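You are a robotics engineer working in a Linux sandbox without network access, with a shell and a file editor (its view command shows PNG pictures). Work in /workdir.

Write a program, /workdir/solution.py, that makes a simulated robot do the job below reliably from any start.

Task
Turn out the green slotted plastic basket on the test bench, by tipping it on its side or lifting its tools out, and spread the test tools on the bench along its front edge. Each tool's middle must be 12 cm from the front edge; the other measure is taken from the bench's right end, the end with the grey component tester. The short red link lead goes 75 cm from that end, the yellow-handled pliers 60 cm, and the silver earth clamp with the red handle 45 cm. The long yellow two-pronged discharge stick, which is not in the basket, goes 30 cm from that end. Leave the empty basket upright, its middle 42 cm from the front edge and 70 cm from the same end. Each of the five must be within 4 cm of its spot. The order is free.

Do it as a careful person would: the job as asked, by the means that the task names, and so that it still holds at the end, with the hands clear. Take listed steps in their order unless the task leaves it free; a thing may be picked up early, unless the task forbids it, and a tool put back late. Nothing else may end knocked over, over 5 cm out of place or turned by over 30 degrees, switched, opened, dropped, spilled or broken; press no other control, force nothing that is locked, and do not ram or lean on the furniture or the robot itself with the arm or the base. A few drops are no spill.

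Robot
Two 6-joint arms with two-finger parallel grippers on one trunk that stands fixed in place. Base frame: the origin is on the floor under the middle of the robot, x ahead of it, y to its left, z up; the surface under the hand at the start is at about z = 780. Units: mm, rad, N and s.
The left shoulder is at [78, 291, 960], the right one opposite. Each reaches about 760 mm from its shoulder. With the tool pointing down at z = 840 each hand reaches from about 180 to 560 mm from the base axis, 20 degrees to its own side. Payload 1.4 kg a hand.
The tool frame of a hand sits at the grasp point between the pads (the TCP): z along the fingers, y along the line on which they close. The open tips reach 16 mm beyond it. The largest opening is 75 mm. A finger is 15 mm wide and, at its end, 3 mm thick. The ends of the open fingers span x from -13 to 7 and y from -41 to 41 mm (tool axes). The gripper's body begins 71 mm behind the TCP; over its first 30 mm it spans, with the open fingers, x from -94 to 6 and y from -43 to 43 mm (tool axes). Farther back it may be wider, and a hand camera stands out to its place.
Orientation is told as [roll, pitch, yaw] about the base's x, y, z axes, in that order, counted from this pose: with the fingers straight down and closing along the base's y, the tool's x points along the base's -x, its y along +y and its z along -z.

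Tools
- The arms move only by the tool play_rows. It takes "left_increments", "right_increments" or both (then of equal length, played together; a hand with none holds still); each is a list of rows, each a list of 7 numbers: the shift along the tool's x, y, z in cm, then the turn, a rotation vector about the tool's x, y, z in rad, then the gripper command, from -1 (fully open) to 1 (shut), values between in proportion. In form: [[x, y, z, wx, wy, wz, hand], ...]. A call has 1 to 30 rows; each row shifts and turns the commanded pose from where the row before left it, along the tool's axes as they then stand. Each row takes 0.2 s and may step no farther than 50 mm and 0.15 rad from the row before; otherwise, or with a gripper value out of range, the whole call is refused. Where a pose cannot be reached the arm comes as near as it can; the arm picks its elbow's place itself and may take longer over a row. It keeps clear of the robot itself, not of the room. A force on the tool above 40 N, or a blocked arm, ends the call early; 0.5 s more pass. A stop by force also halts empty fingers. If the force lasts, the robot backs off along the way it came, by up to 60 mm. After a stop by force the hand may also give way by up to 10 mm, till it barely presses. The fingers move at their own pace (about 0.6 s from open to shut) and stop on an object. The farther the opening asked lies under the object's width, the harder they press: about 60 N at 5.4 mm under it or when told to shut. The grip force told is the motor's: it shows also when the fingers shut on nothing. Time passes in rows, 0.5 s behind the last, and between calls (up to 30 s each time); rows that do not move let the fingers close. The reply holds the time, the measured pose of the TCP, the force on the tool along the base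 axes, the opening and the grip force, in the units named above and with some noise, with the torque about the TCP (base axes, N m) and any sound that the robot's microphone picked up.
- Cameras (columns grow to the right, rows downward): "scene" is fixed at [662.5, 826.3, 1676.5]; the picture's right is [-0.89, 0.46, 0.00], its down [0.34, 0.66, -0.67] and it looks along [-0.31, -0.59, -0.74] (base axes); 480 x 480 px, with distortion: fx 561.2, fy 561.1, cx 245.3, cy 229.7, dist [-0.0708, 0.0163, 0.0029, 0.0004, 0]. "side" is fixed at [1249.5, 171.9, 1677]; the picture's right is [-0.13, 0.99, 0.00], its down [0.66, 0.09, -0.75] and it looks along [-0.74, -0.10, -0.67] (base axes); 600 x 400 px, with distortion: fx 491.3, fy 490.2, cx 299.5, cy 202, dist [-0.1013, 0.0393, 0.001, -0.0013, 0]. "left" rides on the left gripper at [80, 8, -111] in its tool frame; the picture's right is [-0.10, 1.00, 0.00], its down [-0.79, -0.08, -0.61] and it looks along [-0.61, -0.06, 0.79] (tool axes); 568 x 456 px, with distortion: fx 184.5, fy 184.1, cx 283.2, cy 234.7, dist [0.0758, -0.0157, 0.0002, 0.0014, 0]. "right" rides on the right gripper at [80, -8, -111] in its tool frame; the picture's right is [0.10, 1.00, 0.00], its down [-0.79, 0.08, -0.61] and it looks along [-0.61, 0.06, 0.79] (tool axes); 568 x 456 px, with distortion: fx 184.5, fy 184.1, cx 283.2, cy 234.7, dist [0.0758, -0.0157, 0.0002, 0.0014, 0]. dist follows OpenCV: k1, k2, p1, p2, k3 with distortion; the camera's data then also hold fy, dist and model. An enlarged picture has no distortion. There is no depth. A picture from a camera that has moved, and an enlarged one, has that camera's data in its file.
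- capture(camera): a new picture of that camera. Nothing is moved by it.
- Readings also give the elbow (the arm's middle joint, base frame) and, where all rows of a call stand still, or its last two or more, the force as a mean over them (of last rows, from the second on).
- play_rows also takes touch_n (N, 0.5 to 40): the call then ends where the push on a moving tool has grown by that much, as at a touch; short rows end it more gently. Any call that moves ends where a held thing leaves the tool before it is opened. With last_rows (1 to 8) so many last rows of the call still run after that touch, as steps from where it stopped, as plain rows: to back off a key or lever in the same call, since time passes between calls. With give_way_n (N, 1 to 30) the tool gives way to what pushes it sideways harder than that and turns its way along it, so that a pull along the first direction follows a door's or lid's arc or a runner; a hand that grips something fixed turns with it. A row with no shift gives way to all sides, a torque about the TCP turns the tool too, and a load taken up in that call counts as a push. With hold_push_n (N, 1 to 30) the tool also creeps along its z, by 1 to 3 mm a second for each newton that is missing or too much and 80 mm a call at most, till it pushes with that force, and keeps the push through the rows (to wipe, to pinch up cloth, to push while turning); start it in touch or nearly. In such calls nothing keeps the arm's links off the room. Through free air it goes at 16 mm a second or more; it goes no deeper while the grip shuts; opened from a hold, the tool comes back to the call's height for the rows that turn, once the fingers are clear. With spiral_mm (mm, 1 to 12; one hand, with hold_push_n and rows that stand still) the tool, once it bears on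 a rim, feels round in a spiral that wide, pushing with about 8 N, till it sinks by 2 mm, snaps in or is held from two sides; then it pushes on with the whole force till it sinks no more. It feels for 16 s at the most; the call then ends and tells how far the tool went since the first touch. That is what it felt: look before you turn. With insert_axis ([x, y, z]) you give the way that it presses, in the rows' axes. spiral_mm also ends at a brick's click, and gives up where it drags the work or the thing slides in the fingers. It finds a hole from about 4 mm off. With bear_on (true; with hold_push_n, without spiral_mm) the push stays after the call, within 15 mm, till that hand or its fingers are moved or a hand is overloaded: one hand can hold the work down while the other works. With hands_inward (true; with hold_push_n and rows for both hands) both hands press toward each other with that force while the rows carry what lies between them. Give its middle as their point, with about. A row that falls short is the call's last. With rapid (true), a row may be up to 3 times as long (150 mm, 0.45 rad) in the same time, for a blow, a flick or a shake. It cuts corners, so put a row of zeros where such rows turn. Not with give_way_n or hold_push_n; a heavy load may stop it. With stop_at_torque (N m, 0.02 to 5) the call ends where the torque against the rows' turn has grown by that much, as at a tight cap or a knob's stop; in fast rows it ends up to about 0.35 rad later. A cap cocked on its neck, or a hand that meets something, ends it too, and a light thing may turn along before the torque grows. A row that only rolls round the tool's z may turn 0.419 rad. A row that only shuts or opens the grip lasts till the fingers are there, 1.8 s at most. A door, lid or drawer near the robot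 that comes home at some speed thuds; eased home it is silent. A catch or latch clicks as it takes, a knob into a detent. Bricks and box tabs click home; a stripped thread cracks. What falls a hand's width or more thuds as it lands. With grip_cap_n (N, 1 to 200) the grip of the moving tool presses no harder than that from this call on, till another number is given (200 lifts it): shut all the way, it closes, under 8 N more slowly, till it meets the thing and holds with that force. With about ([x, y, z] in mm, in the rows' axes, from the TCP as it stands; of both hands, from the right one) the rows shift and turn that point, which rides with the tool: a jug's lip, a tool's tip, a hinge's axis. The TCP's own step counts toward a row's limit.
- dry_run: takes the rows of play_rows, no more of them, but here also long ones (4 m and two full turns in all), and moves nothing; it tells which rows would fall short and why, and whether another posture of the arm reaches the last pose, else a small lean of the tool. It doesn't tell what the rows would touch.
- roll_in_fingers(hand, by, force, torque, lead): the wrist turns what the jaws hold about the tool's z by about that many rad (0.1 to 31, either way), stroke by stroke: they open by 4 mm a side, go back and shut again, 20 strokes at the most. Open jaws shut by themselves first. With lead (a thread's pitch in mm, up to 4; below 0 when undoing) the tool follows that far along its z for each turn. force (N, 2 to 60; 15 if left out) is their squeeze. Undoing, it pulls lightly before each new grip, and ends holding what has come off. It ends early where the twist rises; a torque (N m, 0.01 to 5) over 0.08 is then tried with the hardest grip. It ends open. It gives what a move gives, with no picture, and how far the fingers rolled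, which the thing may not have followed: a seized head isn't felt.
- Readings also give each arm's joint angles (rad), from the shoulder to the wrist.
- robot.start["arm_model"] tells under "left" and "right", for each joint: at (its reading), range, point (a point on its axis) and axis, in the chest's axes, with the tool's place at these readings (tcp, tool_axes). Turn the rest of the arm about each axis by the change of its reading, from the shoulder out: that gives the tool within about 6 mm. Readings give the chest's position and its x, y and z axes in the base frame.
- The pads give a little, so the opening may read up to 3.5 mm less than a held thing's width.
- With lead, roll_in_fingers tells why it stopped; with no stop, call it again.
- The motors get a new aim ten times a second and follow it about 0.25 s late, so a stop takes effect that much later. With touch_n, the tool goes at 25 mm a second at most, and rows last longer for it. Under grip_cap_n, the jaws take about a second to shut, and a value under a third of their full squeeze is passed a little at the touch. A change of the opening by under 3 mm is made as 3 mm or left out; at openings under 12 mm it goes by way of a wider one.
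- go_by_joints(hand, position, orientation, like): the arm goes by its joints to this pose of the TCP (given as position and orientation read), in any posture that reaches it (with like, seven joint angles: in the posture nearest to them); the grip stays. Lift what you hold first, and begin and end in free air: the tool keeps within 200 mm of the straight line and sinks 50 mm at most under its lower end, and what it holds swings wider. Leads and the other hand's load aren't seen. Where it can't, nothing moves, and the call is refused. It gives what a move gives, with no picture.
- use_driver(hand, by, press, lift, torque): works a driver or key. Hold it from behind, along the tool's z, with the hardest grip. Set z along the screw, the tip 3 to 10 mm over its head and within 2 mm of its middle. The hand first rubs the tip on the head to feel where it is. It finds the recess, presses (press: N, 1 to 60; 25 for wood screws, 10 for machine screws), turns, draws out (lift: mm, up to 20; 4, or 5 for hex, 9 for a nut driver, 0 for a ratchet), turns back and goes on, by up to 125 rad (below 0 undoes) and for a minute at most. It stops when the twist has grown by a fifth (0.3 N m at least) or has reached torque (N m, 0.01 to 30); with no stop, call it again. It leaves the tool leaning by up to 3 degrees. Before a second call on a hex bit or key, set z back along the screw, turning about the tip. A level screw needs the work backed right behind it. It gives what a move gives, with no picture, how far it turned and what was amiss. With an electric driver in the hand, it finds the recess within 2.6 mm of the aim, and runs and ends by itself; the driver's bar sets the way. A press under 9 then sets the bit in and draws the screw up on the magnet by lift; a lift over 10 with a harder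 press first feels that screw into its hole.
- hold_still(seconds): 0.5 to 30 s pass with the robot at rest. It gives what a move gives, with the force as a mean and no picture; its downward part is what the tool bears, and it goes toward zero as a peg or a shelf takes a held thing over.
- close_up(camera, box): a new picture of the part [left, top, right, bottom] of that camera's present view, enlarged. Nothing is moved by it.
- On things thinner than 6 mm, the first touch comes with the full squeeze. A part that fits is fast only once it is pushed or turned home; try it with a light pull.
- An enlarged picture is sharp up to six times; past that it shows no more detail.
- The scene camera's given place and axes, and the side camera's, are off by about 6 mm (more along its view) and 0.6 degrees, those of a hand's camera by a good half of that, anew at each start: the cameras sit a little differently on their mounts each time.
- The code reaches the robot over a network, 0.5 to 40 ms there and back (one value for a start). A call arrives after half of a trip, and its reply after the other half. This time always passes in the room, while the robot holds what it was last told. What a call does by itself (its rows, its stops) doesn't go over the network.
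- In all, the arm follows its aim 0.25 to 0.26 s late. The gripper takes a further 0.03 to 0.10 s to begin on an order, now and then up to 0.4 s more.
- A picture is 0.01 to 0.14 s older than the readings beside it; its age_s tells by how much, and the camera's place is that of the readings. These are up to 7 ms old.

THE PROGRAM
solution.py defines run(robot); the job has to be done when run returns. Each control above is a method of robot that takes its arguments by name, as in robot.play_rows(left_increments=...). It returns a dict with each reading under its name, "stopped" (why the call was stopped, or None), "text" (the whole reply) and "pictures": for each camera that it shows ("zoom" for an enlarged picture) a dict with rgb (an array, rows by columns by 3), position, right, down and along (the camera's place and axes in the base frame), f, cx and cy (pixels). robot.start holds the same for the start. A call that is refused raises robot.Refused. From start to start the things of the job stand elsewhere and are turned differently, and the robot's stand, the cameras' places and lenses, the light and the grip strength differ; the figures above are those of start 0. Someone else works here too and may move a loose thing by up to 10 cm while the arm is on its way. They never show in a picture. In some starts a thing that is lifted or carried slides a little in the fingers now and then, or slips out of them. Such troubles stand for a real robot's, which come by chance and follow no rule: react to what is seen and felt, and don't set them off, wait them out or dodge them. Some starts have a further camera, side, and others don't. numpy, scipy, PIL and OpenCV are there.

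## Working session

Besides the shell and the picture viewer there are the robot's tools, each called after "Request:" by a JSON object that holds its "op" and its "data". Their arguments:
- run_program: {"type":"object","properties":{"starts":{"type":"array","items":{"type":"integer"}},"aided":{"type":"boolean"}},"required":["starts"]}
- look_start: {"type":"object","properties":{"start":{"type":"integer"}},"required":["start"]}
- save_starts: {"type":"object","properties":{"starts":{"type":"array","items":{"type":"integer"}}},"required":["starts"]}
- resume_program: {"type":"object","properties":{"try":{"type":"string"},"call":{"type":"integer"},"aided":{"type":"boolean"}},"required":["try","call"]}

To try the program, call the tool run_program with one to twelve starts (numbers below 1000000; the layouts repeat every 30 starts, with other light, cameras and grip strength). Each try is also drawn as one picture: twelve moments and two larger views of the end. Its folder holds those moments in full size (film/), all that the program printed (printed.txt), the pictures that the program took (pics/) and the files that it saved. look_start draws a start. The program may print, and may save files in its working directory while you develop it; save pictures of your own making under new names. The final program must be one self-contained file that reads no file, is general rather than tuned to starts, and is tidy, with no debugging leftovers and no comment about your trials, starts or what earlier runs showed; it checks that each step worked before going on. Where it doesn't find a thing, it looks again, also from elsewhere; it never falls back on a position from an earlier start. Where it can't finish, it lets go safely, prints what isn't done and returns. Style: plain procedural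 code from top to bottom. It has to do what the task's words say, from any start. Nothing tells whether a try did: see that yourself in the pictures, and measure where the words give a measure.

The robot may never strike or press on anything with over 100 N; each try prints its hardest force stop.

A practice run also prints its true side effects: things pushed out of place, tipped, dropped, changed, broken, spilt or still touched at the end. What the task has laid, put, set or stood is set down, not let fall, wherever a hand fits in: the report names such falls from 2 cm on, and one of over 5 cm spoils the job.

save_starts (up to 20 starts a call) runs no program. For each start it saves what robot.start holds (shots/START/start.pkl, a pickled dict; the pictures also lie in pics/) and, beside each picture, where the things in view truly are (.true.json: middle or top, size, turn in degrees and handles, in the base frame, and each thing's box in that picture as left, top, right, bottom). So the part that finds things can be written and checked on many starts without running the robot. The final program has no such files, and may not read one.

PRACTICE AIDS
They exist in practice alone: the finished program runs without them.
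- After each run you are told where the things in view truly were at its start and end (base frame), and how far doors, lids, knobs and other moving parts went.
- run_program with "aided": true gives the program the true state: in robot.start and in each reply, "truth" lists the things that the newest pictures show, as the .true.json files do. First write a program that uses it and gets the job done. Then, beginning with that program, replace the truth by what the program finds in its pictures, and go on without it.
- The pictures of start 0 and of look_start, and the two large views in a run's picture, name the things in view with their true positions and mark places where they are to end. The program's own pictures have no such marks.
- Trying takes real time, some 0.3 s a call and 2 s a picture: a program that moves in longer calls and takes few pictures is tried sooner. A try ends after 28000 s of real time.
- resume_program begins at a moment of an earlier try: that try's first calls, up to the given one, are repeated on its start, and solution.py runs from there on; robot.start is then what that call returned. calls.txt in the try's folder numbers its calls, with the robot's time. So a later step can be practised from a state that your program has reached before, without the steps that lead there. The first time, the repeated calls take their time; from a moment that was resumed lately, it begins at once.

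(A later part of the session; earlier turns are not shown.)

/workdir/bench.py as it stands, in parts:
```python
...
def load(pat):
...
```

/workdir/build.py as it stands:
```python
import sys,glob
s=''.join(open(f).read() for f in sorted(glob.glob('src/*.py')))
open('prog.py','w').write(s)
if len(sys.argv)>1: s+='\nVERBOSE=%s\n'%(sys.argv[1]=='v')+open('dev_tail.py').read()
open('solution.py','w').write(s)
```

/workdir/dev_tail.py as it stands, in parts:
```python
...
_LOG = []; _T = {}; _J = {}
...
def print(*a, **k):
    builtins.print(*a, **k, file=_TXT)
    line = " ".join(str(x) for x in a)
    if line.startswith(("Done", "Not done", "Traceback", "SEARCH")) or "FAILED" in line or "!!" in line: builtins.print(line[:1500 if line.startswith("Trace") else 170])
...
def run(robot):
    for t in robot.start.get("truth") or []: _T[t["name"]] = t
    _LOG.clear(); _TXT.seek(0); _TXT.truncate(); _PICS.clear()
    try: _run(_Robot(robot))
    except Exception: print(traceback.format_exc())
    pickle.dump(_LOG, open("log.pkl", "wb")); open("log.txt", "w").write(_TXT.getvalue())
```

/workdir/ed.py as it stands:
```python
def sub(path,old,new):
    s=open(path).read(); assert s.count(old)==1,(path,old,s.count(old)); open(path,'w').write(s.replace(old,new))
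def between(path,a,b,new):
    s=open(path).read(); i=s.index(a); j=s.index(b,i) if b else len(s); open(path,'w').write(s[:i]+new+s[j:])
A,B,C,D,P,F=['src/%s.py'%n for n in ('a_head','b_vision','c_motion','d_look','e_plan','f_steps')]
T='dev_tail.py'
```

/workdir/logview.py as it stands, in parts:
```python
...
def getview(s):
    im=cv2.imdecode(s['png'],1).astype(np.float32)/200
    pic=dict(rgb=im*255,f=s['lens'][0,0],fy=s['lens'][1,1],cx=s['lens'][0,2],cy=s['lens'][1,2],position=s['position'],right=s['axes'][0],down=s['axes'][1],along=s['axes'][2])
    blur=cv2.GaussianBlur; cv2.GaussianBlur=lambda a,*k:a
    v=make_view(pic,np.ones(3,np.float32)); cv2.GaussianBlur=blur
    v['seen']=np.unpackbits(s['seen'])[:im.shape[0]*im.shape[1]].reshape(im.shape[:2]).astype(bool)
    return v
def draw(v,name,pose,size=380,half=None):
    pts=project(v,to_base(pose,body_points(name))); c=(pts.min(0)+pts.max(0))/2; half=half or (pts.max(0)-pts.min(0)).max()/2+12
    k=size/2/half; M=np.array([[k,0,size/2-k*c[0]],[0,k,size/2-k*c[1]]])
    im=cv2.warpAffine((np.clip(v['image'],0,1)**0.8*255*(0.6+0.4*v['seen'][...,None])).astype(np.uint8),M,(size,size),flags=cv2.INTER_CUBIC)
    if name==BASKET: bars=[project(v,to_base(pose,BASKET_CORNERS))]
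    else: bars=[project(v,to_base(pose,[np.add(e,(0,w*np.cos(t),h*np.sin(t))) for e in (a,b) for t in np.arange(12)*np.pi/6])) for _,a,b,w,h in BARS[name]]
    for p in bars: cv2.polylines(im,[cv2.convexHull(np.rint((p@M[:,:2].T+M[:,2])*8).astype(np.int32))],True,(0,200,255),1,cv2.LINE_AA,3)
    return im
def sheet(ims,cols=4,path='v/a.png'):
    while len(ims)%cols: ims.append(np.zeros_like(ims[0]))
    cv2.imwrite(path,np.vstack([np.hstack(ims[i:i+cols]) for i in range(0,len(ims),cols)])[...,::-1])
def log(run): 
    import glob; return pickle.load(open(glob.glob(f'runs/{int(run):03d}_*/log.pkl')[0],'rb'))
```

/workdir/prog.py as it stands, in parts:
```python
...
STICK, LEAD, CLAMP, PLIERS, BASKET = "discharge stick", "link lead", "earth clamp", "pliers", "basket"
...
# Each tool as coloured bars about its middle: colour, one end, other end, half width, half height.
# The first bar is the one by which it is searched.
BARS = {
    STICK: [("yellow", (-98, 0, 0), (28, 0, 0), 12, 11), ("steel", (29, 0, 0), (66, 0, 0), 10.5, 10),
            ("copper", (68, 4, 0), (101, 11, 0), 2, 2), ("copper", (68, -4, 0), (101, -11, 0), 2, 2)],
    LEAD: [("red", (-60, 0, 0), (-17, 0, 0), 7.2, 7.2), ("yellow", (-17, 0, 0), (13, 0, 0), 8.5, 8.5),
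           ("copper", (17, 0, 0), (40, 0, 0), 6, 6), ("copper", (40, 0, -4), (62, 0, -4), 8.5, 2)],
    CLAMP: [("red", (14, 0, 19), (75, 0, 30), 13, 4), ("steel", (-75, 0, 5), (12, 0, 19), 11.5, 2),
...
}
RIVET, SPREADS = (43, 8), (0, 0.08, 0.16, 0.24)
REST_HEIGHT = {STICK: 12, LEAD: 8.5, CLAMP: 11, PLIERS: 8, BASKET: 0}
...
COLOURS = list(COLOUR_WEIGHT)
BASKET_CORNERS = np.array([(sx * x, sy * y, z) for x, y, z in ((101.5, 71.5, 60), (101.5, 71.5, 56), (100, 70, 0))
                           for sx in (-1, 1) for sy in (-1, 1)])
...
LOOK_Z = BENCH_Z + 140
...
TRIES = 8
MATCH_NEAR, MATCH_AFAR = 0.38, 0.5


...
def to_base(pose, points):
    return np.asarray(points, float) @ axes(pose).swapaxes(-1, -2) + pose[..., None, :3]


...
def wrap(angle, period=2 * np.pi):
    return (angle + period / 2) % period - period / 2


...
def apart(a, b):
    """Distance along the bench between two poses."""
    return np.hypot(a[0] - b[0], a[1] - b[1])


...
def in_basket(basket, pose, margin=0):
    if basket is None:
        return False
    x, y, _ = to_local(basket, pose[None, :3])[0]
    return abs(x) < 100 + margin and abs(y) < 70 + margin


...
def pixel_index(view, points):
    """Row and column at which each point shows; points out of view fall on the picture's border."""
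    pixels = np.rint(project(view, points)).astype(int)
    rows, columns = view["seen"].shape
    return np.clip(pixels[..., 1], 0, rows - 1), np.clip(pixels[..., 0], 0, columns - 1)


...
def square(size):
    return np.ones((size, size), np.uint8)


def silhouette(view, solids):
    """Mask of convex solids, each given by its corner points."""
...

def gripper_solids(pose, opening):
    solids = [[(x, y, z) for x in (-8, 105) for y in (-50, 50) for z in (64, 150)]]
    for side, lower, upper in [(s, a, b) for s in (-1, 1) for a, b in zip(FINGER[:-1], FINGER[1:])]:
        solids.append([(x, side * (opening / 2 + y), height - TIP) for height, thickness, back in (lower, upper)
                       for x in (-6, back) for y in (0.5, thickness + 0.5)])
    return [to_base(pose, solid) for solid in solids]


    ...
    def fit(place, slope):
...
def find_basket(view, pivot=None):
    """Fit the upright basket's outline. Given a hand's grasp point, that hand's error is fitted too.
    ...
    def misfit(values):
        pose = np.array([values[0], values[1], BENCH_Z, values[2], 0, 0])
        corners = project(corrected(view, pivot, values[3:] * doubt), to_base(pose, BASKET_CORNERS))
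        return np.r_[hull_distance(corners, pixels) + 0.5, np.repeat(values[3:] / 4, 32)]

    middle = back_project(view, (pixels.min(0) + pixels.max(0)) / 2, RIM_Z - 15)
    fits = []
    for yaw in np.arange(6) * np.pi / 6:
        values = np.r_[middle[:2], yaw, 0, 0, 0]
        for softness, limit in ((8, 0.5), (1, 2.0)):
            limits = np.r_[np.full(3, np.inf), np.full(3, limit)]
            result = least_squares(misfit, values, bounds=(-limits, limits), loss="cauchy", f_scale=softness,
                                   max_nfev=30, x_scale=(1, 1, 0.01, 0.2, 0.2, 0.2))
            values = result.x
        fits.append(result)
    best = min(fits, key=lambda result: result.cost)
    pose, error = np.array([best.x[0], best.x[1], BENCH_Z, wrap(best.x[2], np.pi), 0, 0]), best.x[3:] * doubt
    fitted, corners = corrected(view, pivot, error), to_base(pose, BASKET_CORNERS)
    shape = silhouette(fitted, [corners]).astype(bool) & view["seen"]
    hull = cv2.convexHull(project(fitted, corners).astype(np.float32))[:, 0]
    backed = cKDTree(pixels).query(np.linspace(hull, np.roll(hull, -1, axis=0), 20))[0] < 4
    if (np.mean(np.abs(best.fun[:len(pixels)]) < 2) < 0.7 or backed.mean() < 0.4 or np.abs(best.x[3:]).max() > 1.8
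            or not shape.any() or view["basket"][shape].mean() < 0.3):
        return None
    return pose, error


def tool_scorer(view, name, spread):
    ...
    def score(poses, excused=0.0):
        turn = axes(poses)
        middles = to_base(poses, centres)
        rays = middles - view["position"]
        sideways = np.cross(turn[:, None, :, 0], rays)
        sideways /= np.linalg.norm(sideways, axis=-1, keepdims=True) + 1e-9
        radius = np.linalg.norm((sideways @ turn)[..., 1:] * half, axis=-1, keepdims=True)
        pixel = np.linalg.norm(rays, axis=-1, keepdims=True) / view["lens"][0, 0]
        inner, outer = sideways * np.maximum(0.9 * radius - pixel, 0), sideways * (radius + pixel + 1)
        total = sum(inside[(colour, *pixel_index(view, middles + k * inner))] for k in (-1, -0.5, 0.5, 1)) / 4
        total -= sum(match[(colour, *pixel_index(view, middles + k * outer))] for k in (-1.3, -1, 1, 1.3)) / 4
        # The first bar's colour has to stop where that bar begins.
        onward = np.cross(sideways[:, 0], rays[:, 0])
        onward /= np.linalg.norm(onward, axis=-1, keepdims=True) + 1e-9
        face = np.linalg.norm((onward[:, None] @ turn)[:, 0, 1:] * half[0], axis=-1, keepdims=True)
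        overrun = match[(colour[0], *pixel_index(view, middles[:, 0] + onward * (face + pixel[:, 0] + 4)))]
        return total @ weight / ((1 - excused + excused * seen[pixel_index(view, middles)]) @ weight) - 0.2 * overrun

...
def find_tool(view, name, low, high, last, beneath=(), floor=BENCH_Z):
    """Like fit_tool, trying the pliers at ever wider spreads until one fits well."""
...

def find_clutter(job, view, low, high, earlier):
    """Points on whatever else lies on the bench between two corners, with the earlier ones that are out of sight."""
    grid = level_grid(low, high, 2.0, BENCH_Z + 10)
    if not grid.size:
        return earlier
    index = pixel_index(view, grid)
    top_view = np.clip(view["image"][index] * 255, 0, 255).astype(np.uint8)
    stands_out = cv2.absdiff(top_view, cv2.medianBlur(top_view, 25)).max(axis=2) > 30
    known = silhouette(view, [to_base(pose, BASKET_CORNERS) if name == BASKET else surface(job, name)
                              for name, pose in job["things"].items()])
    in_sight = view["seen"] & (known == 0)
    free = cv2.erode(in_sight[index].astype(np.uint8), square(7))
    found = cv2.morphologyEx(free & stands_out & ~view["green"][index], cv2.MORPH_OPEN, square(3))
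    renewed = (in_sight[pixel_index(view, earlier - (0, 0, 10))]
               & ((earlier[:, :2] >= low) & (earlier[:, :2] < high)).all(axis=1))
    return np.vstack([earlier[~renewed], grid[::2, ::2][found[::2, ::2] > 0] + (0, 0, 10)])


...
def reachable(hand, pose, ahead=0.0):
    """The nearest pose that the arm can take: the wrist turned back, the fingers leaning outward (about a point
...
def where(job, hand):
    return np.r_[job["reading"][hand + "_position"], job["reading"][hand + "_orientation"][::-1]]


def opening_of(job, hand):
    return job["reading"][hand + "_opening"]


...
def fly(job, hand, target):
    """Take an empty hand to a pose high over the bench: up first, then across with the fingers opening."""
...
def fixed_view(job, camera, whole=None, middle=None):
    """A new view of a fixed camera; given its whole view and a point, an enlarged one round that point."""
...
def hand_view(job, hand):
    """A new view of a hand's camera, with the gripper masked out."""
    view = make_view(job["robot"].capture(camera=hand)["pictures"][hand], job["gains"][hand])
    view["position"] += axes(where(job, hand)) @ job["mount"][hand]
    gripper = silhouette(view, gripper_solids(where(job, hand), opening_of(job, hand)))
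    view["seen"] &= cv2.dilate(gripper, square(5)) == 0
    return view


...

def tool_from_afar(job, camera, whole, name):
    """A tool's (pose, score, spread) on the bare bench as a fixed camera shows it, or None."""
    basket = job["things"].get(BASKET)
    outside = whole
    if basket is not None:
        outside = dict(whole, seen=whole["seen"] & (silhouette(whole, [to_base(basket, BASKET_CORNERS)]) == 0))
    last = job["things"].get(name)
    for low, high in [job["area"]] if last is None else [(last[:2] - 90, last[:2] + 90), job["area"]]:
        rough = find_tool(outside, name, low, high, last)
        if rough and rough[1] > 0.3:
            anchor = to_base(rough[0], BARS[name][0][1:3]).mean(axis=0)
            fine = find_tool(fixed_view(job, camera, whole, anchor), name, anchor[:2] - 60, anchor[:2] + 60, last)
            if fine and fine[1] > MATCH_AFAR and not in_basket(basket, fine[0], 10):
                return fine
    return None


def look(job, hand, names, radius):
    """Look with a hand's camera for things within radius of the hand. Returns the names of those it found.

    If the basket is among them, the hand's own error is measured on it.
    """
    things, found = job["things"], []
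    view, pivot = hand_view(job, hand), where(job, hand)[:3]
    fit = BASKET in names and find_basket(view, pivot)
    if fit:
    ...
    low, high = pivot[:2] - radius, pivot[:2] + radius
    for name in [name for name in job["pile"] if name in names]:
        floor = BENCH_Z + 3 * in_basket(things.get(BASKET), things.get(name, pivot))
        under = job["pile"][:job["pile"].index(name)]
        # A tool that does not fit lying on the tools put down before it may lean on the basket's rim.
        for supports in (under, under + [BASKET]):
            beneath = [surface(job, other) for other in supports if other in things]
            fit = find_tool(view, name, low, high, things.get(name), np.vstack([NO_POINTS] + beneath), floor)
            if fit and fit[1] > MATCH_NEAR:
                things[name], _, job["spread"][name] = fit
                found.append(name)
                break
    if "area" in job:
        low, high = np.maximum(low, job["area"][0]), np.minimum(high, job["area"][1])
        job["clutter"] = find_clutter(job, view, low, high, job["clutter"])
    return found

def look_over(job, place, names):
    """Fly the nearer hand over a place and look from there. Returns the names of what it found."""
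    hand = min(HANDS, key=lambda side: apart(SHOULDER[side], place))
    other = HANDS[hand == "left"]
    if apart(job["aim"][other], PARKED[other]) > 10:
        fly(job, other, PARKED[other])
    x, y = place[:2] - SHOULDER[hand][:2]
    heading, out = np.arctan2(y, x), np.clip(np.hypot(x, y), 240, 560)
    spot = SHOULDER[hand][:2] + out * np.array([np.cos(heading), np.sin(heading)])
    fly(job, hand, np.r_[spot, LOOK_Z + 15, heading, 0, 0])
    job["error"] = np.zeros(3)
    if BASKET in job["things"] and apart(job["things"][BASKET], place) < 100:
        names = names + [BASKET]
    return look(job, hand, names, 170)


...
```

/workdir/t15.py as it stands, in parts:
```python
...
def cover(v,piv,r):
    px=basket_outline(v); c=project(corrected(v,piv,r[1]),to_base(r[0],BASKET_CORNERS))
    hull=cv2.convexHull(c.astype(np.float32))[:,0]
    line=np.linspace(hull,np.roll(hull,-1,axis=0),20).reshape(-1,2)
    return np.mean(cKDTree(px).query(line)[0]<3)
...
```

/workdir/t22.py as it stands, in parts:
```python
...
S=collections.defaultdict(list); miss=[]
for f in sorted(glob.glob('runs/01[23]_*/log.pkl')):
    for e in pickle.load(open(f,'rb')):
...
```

View /workdir/v/a.png

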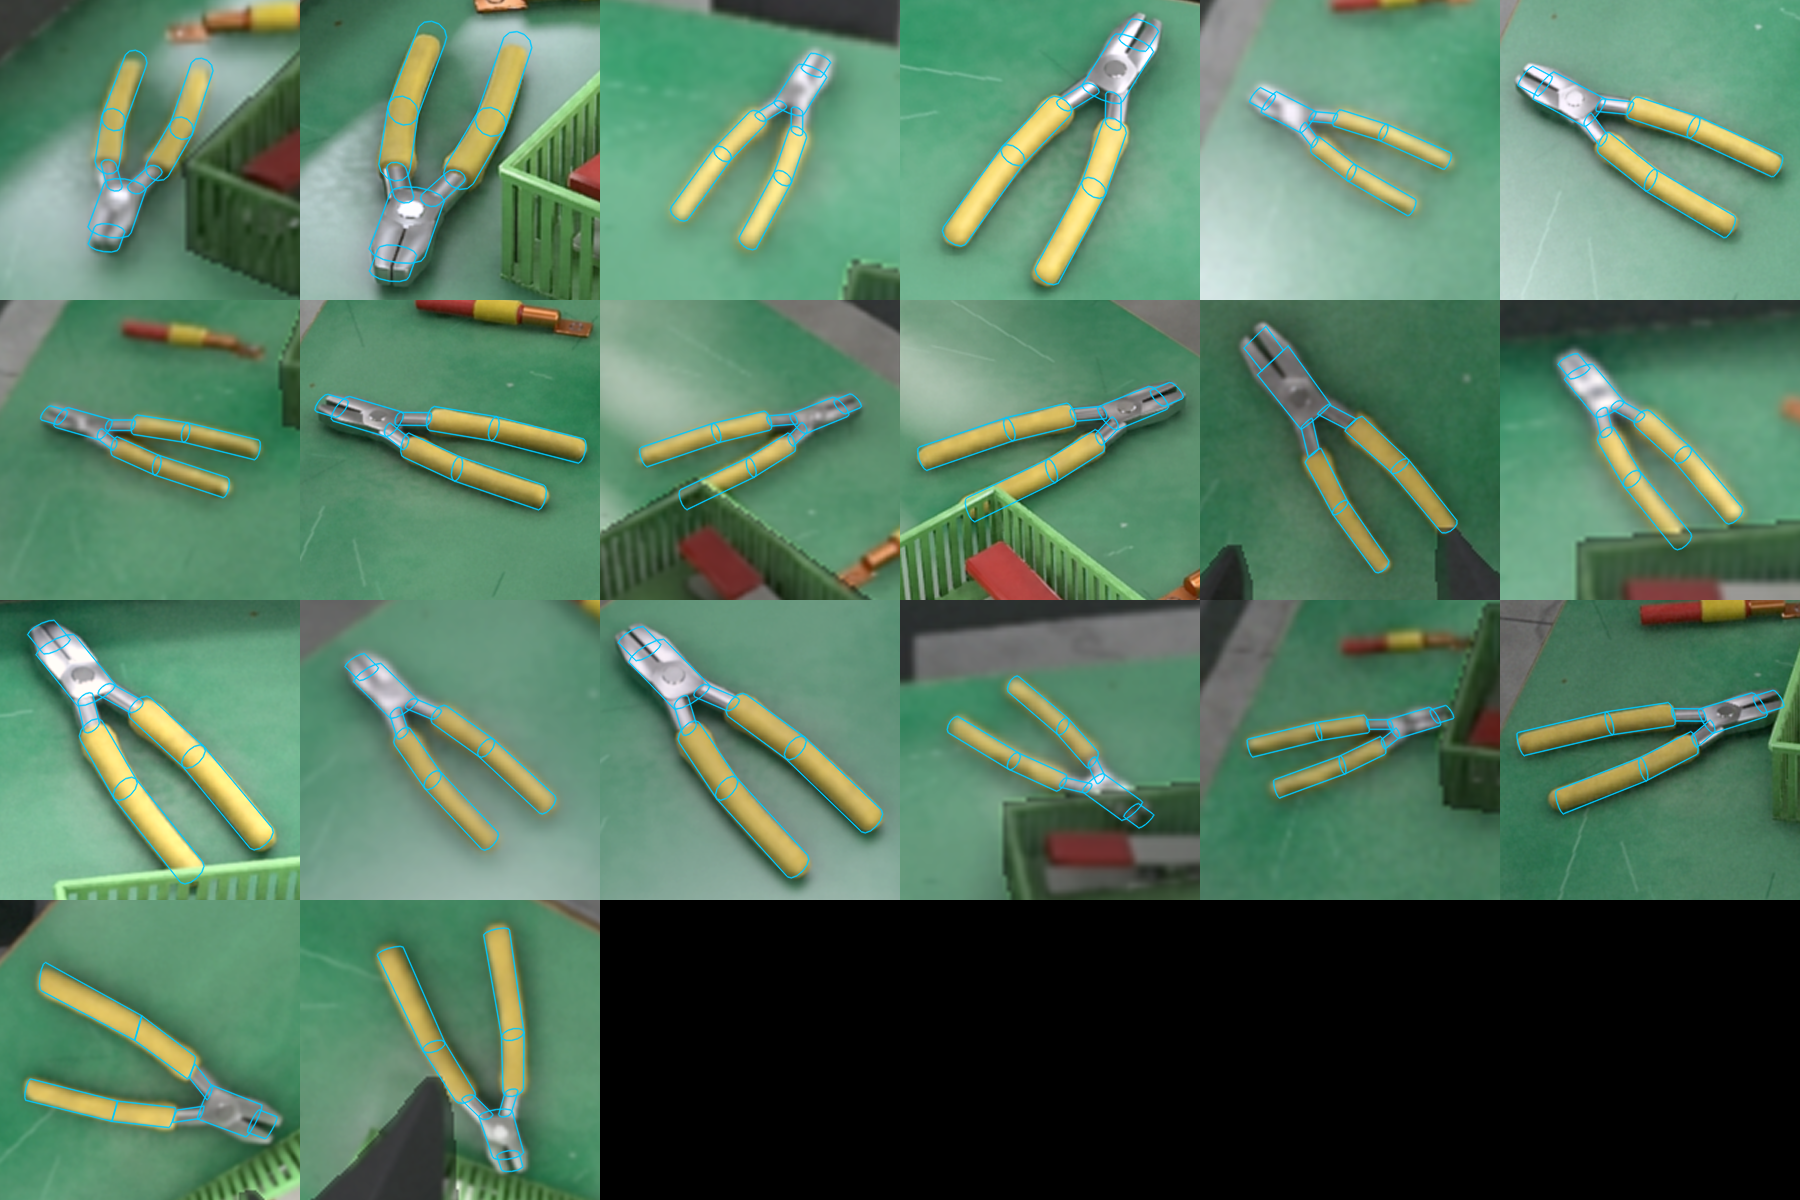

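```bash
cd /workdir && cat > t23.py <<'EOF'
from logview import *
import glob
ims=[]; 
for f in sorted(glob.glob('runs/01[23]_*/log.pkl')):
    done=set()
    for e in pickle.load(open(f,'rb')):
        if e[0]=='tool' and e[6] and e[7]:
            kind='near' if e[5] else 'zoom' if e[8]['lens'][0,0]>800 else 'full'
            ok=np.hypot(*(e[6][0][:2]-e[7][0][:2]))<25 and abs(wrap(e[6][0][3]-np.radians(e[7][1])))<0.3
            if kind!='full' and (ok and e[6][1]<0.55 or not ok and e[6][1]>0.38) and (e[2],kind) not in done:
                done.add((e[2],kind)); im=draw(getview(e[8]),e[2],e[6][0],380)
                cv2.putText(im,'%s %d %s %.2f %s'%(f[5:16],e[1],kind,e[6][1],ok),(4,16),0,0.5,(255,255,255),1); ims.append(im)
                print(f[5:16],e[1],e[2],kind,e[6],e[7])
sheet(ims[:20],5)
EOF
python3 t23.py | cut -c1-60 | grep -v "^ "
```

```text
012_start12 15 discharge stick near (array([418.73764154, -5
012_start12 141 earth clamp zoom (array([274.40780248, -46.6
012_start16 138 pliers zoom (array([261.30201279,  38.772142
012_start16 177 earth clamp zoom (array([260.8422315 , -96.7
013_start30 168 earth clamp zoom (array([ 3.25134681e+02, -5
013_start33 6 discharge stick near (array([ 4.29090968e+02, 
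013_start41 117 earth clamp near (array([455.38869338, 272.6
013_start44 149 earth clamp zoom (array([320.81869941, -57.7
013_start45 155 earth clamp zoom (array([305.0735022 , -53.6
013_start47 165 earth clamp zoom (array([273.8862022 , -51.2
013_start48 139 earth clamp zoom (array([317.69415102, -87.0
```

View /workdir/v/a.png

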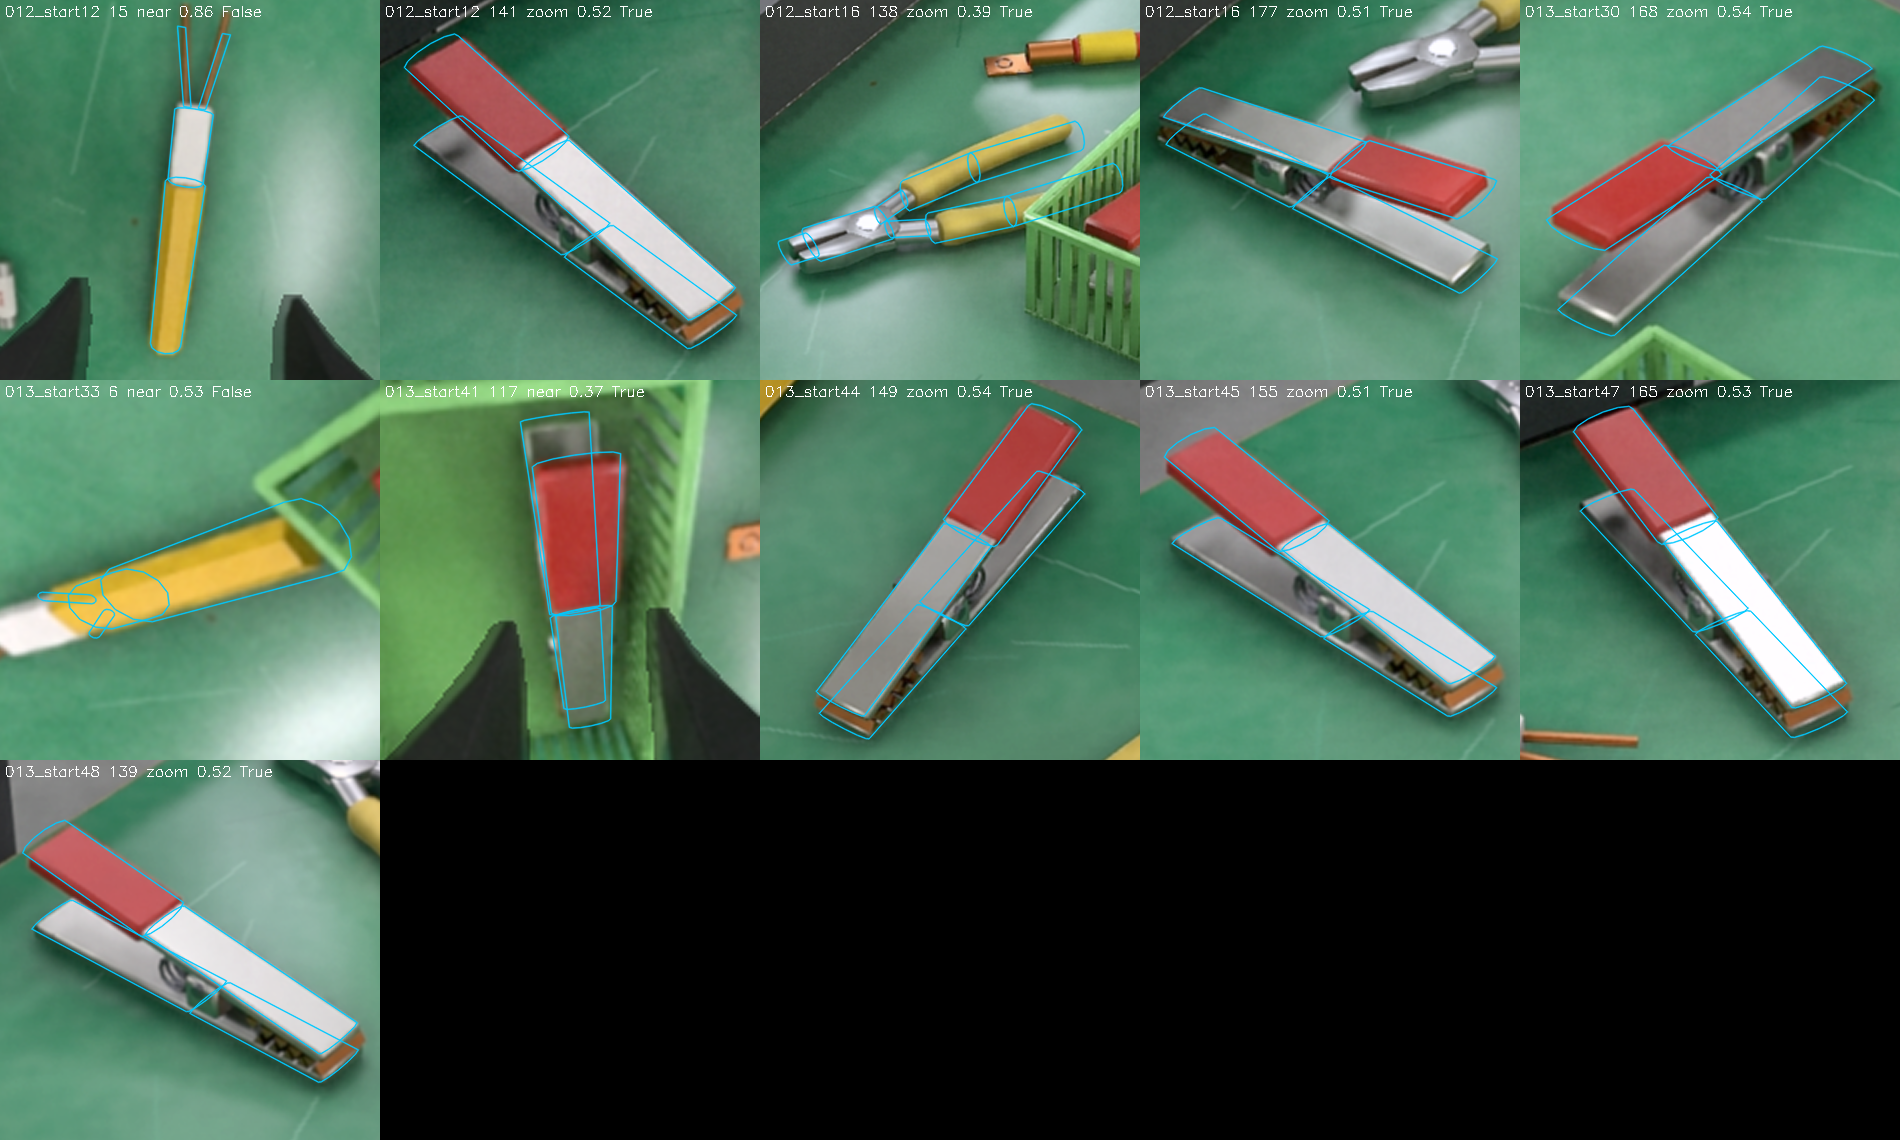

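View /workdir/v/a.png

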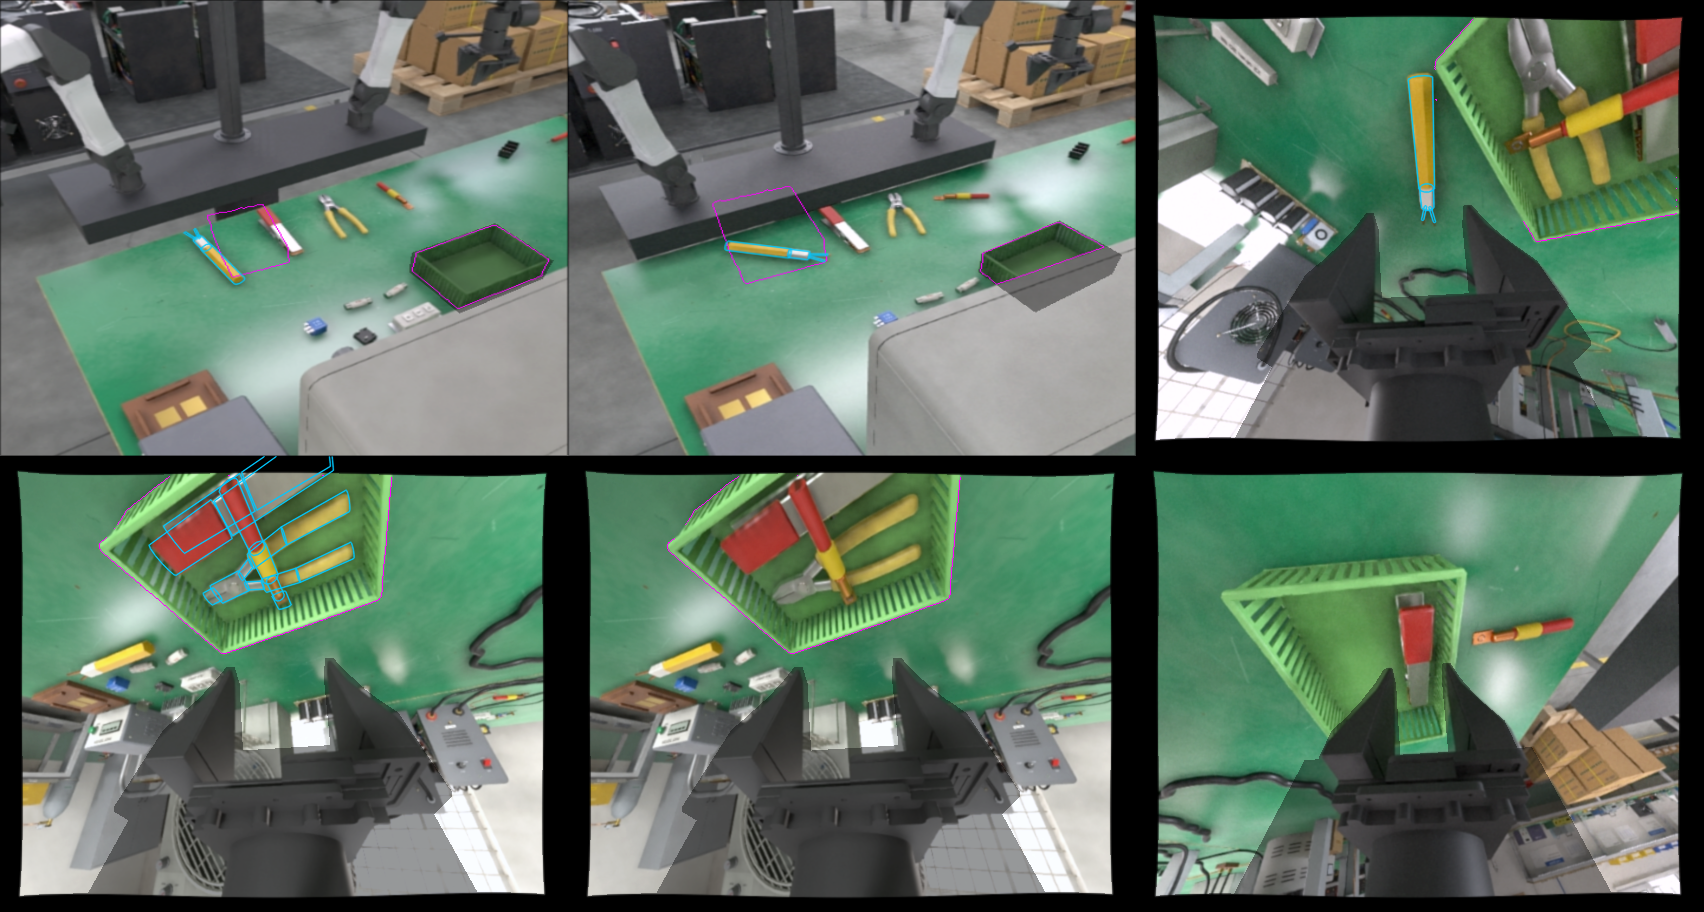

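```bash
cd /workdir && cp prog.py prog_old.py && cat > e5.py <<'EOF'
from ed import *
sub(B,'''        values = np.r_[middle[:2], yaw, 0, 0, 0]
        for softness, limit in ((8, 0.5), (1, 2.0)):
            limits = np.r_[np.full(3, np.inf), np.full(3, limit)]
            result = least_squares(misfit, values, bounds=(-limits, limits), loss="cauchy", f_scale=softness,
                                   max_nfev=30, x_scale=(1, 1, 0.01, 0.2, 0.2, 0.2))
''','''        values = guess = np.r_[middle[:2], yaw, 0, 0, 0]
        for softness, limit in ((8, 0.5), (1, 2.0)):
            room = np.array([130, 130, np.pi, limit, limit, limit])
            result = least_squares(misfit, values, bounds=(guess - room, guess + room), loss="cauchy",
                                   f_scale=softness, max_nfev=30, x_scale=(1, 1, 0.01, 0.2, 0.2, 0.2))
''')
sub(B,'''    if (np.mean(np.abs(best.fun[:len(pixels)]) < 2) < 0.7 or backed.mean() < 0.4 or np.abs(best.x[3:]).max() > 1.8
            or not shape.any() or view["basket"][shape].mean() < 0.3):
''','''    outside = best.fun[:len(pixels)]
    if (np.mean(np.abs(outside) < 2) < 0.55 or np.mean(outside > 2) > 0.2 or backed.mean() < 0.4
            or np.abs(best.x[3:]).max() > 1.8 or not shape.any() or view["basket"][shape].mean() < 0.3):
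''')
sub(B,'''        total -= sum(match[(colour, *pixel_index(view, middles + k * outer))] for k in (-1.3, -1, 1, 1.3)) / 4
''','''        beside = np.array([sum(match[(colour, *pixel_index(view, middles + side * k * outer))] for k in (1, 1.3)) / 2
                           for side in (-1, 1)])
        # Steel often has more steel of the same tool on one side.
        total -= np.where(colour == COLOURS.index("steel"), beside.min(axis=0), beside.mean(axis=0))
''')
sub(A,'(0, 0.08, 0.16, 0.24)','(0, 0.08, 0.16, 0.24, 0.32)')
EOF
python3 e5.py; python3 build.py v; cat > t25.py <<'EOF'
from logview import *
import glob,collections,prog,prog_old
np.set_printoptions(precision=2,suppress=True,linewidth=200)
n=0
for f in sorted(glob.glob('runs/01[023]_*/log.pkl'))[int(sys.argv[1])::2]:
    for e in pickle.load(open(f,'rb')):
        if e[0]=='basket' and (e[2] or not e[3]):
            r=find_basket(getview(e[5]),*e[2]); n+=1
            if not r or not e[3] or apart(r[0],e[3][0])>3 or apart(r[0],e[4][0])>22: print(f[5:16],e[1],r and (r[0][:4],r[1]),e[3] and e[3][0][:4],e[4],flush=True)
print(n)
EOF
python3 t25.py 0 & python3 t25.py 1; wait
```

```text
010_start4/ 143 (array([495.3 , 221.36, 780.  ,  -1.56]), array([-0.01,  0.04, -5.19])) None ([499.0, 223.0, 810.0], -90.0, 0)
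012_start9/ 169 (array([618.65, 165.95, 780.  ,   1.52]), array([0., 0., 0.])) None ([625.0, 165.0, 810.0], -92.0, 0)
013_start41 15 None None ([500.0, 278.0, 810.0], -90.0, 0)
013_start44 6 (array([542.18, 151.84, 780.  ,  -1.56]), array([ 0.01, -0.06,  4.02])) None ([543.0, 150.0, 810.0], -90.0, 0)
67
013_start47 192 (array([579.66, 202.03, 780.  ,  -1.52]), array([0., 0., 0.])) None ([577.0, 202.0, 810.0], -88.0, 0)
78
```

```bash
cd /workdir && cat > t26.py <<'EOF'
from logview import *
import glob,collections,prog,prog_old
S=collections.defaultdict(list); rng=np.random.default_rng(1)
for f in sorted(glob.glob('runs/01[23]_*/log.pkl'))[int(sys.argv[1])::2]:
    done=set()
    for e in pickle.load(open(f,'rb')):
        if e[0]=='tool' and e[6] and e[7] and np.hypot(*(e[6][0][:2]-e[7][0][:2]))<25:
            kind='near' if e[5] else 'zoom' if e[8]['lens'][0,0]>800 else 'full'
            if kind=='full' or (e[2],kind,e[8]['position'][2]<1000,round(e[8]['position'][0],-2)) in done: continue
            done.add((e[2],kind,e[8]['position'][2]<1000,round(e[8]['position'][0],-2))); v=getview(e[8])
            for tag,m in (('old',prog_old),('new',prog)):
                r=m.find_tool(v,e[2],e[3],e[4],e[9],e[10],e[11])
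                S[e[2],kind,'true',tag].append(r[1]); S[e[2],kind,'err',tag].append(np.hypot(*(r[0][:2]-e[7][0][:2])))
                other={CLAMP:LEAD,LEAD:CLAMP,STICK:PLIERS,PLIERS:STICK}[e[2]]
                if kind=='zoom':
                    r=m.find_tool(v,other,e[6][0][:2]-70,e[6][0][:2]+70,None)
                    if r: S[other,kind,'false',tag].append(r[1])
pickle.dump(S,open('v/s%s.pkl'%sys.argv[1],'wb'))
EOF
timeout 560 python3 t26.py 0 & timeout 560 python3 t26.py 1; wait; python3 -c "
import pickle,numpy as np
a,b=[pickle.load(open('v/s%d.pkl'%i,'rb')) for i in (0,1)]
for k in sorted(set(a)|set(b)):
    v=np.sort(a[k]+b[k]).round(2); print(k,len(v),v[:4] if k[2]=='true' else v[-4:],'median',np.median(v).round(2))"
```

```text
('discharge stick', 'near', 'err', 'new') 36 [15.06 16.51 16.69 17.24] median 7.35
('discharge stick', 'near', 'err', 'old') 36 [15.58 16.8  16.87 16.96] median 7.39
('discharge stick', 'near', 'true', 'new') 36 [0.65 0.72 0.76 0.78] median 0.88
('discharge stick', 'near', 'true', 'old') 36 [0.63 0.71 0.72 0.77] median 0.87
('discharge stick', 'zoom', 'err', 'new') 16 [ 9.77 10.25 10.7  12.9 ] median 7.44
('discharge stick', 'zoom', 'err', 'old') 16 [ 8.84  9.75 10.25 13.17] median 7.67
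('discharge stick', 'zoom', 'false', 'new') 17 [0.05 0.06 0.06 0.1 ] median 0.0
('discharge stick', 'zoom', 'false', 'old') 17 [0.01 0.03 0.03 0.06] median -0.05
('discharge stick', 'zoom', 'true', 'new') 16 [0.88 0.88 0.9  0.9 ] median 0.91
('discharge stick', 'zoom', 'true', 'old') 16 [0.87 0.88 0.9  0.9 ] median 0.9
('earth clamp', 'near', 'err', 'new') 46 [ 9.97 10.06 10.36 13.68] median 3.78
('earth clamp', 'near', 'err', 'old') 46 [ 9.57  9.96 10.03 13.19] median 3.62
('earth clamp', 'near', 'true', 'new') 46 [0.4  0.66 0.68 0.68] median 0.83
('earth clamp', 'near', 'true', 'old') 46 [0.37 0.57 0.6  0.63] median 0.77
('earth clamp', 'zoom', 'err', 'new') 16 [ 8.12  8.94 13.12 19.61] median 4.76
('earth clamp', 'zoom', 'err', 'old') 16 [ 8.47  8.7  10.08 14.08] median 4.43
('earth clamp', 'zoom', 'false', 'new') 16 [0.04 0.15 0.24 0.25] median -0.1
('earth clamp', 'zoom', 'false', 'old') 16 [0.01 0.01 0.11 0.11] median -0.18
('earth clamp', 'zoom', 'true', 'new') 16 [0.67 0.67 0.67 0.68] median 0.71
('earth clamp', 'zoom', 'true', 'old') 16 [0.51 0.51 0.52 0.52] median 0.55
('link lead', 'near', 'err', 'new') 36 [7.39 8.45 8.49 9.53] median 2.42
('link lead', 'near', 'err', 'old') 36 [7.39 8.45 8.49 9.53] median 2.42
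('link lead', 'near', 'true', 'new') 36 [0.58 0.6  0.61 0.64] median 0.68
('link lead', 'near', 'true', 'old') 36 [0.58 0.6  0.61 0.64] median 0.68
('link lead', 'zoom', 'err', 'new') 16 [5.52 5.91 6.88 7.55] median 3.76
('link lead', 'zoom', 'err', 'old') 16 [5.52 5.91 6.88 7.55] median 3.76
('link lead', 'zoom', 'false', 'new') 16 [-0.02 -0.02 -0.02 -0.02] median -0.03
('link lead', 'zoom', 'false', 'old') 16 [-0.02 -0.02 -0.02 -0.02] median -0.03
('link lead', 'zoom', 'true', 'new') 16 [0.72 0.75 0.76 0.77] median 0.82
('link lead', 'zoom', 'true', 'old') 16 [0.72 0.75 0.76 0.77] median 0.82
('pliers', 'near', 'err', 'new') 48 [ 9.27 10.84 11.1  12.1 ] median 3.08
('pliers', 'near', 'err', 'old') 48 [ 8.8  10.94 11.01 12.14] median 3.07
('pliers', 'near', 'true', 'new') 48 [0.72 0.74 0.75 0.75] median 0.86
('pliers', 'near', 'true', 'old') 48 [0.72 0.74 0.74 0.74] median 0.84
('pliers', 'zoom', 'err', 'new') 17 [ 9.87 10.21 10.8  12.02] median 4.34
('pliers', 'zoom', 'err', 'old') 17 [ 9.32  9.89 10.53 11.57] median 4.6
('pliers', 'zoom', 'false', 'new') 16 [-0.18 -0.16 -0.05  0.09] median -0.2
('pliers', 'zoom', 'false', 'old') 16 [-0.2  -0.18 -0.07  0.07] median -0.23
('pliers', 'zoom', 'true', 'new') 17 [0.39 0.69 0.71 0.72] median 0.79
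('pliers', 'zoom', 'true', 'old') 17 [0.36 0.66 0.7  0.73] median 0.8
```

```bash
cd /workdir && cat > e6.py <<'EOF'
from ed import *
between(B,'        beside = np.array([sum(','        # The first bar','''        total -= sum(match[(colour, *pixel_index(view, middles + k * outer))] for k in (-1.3, -1, 1, 1.3)) / 4
''')
sub(A,'MATCH_NEAR, MATCH_AFAR = 0.38, 0.5\n','')
sub(B,'def find_clutter(','''def convincing(fit, last):
    """Whether a tool's fit is good enough. Less is asked of one that lies as the tool was expected to."""
    if fit is None:
        return False
    expected = last is not None and apart(fit[0], last) < 25 and abs(wrap(fit[0][3] - last[3])) < 0.3
    return fit[1] > (0.3 if expected else 0.42)


def find_clutter(''')
between(D,'def tool_from_afar(','def look(','''def tool_from_afar(job, camera, whole, name):
    """A tool's (pose, score, spread) on the bare bench as a fixed camera shows it, or None."""
    basket, last = job["things"].get(BASKET), job["things"].get(name)
    hiding = [] if basket is None else [to_base(basket, BASKET_CORNERS)]
    for low, high in [job["area"]] if last is None else [(last[:2] - 90, last[:2] + 90), job["area"]]:
        rough = find_tool(masked(whole, hiding), name, low, high, last)
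        if rough and rough[1] > 0.25:
            anchor = to_base(rough[0], BARS[name][0][1:3]).mean(axis=0)
            enlarged = masked(fixed_view(job, camera, whole, anchor), hiding)
            fine = find_tool(enlarged, name, anchor[:2] - 60, anchor[:2] + 60, last)
            if convincing(fine, last) and not in_basket(basket, fine[0], 10):
                return fine
    return None


''')
sub(B,'def gripper_solids(','''def masked(view, solids):
    """The view without what the solids cover."""
    return dict(view, seen=view["seen"] & (cv2.dilate(silhouette(view, solids), square(5)) == 0))


def gripper_solids(''')
sub(D,'''    gripper = silhouette(view, gripper_solids(where(job, hand), opening_of(job, hand)))
    view["seen"] &= cv2.dilate(gripper, square(5)) == 0
    return view
''','''    return masked(view, gripper_solids(where(job, hand), opening_of(job, hand)))
''')
sub(D,'if fit and fit[1] > MATCH_NEAR:','if convincing(fit, things.get(name)):')
sub(D,'np.clip(np.hypot(x, y), 240, 560)','np.clip(np.hypot(x, y), 240, 620)')
sub(D,'fly(job, hand, np.r_[spot, LOOK_Z + 15, heading, 0, 0])','fly(job, hand, reachable(hand, np.r_[spot, LOOK_Z + 15, heading, 0, 0], 100))')
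sub(T,'    _LOG.clear();','    if NO_SIDE: robot.start["pictures"].pop("side", None)\n    _LOG.clear();')
sub('build.py',"s+='\\nVERBOSE=%s\\n'%(sys.argv[1]=='v')","s+='\\nVERBOSE=%s\\nNO_SIDE=%s\\n'%(sys.argv[1]=='v','noside' in sys.argv)")
EOF
python3 e6.py; python3 build.py v noside; python3 -c "import prog"; awk 'length>120{print FILENAME": "FNR}' src/*.py; grep -n "MATCH_" src/*.py
```

```text
(no output)
```

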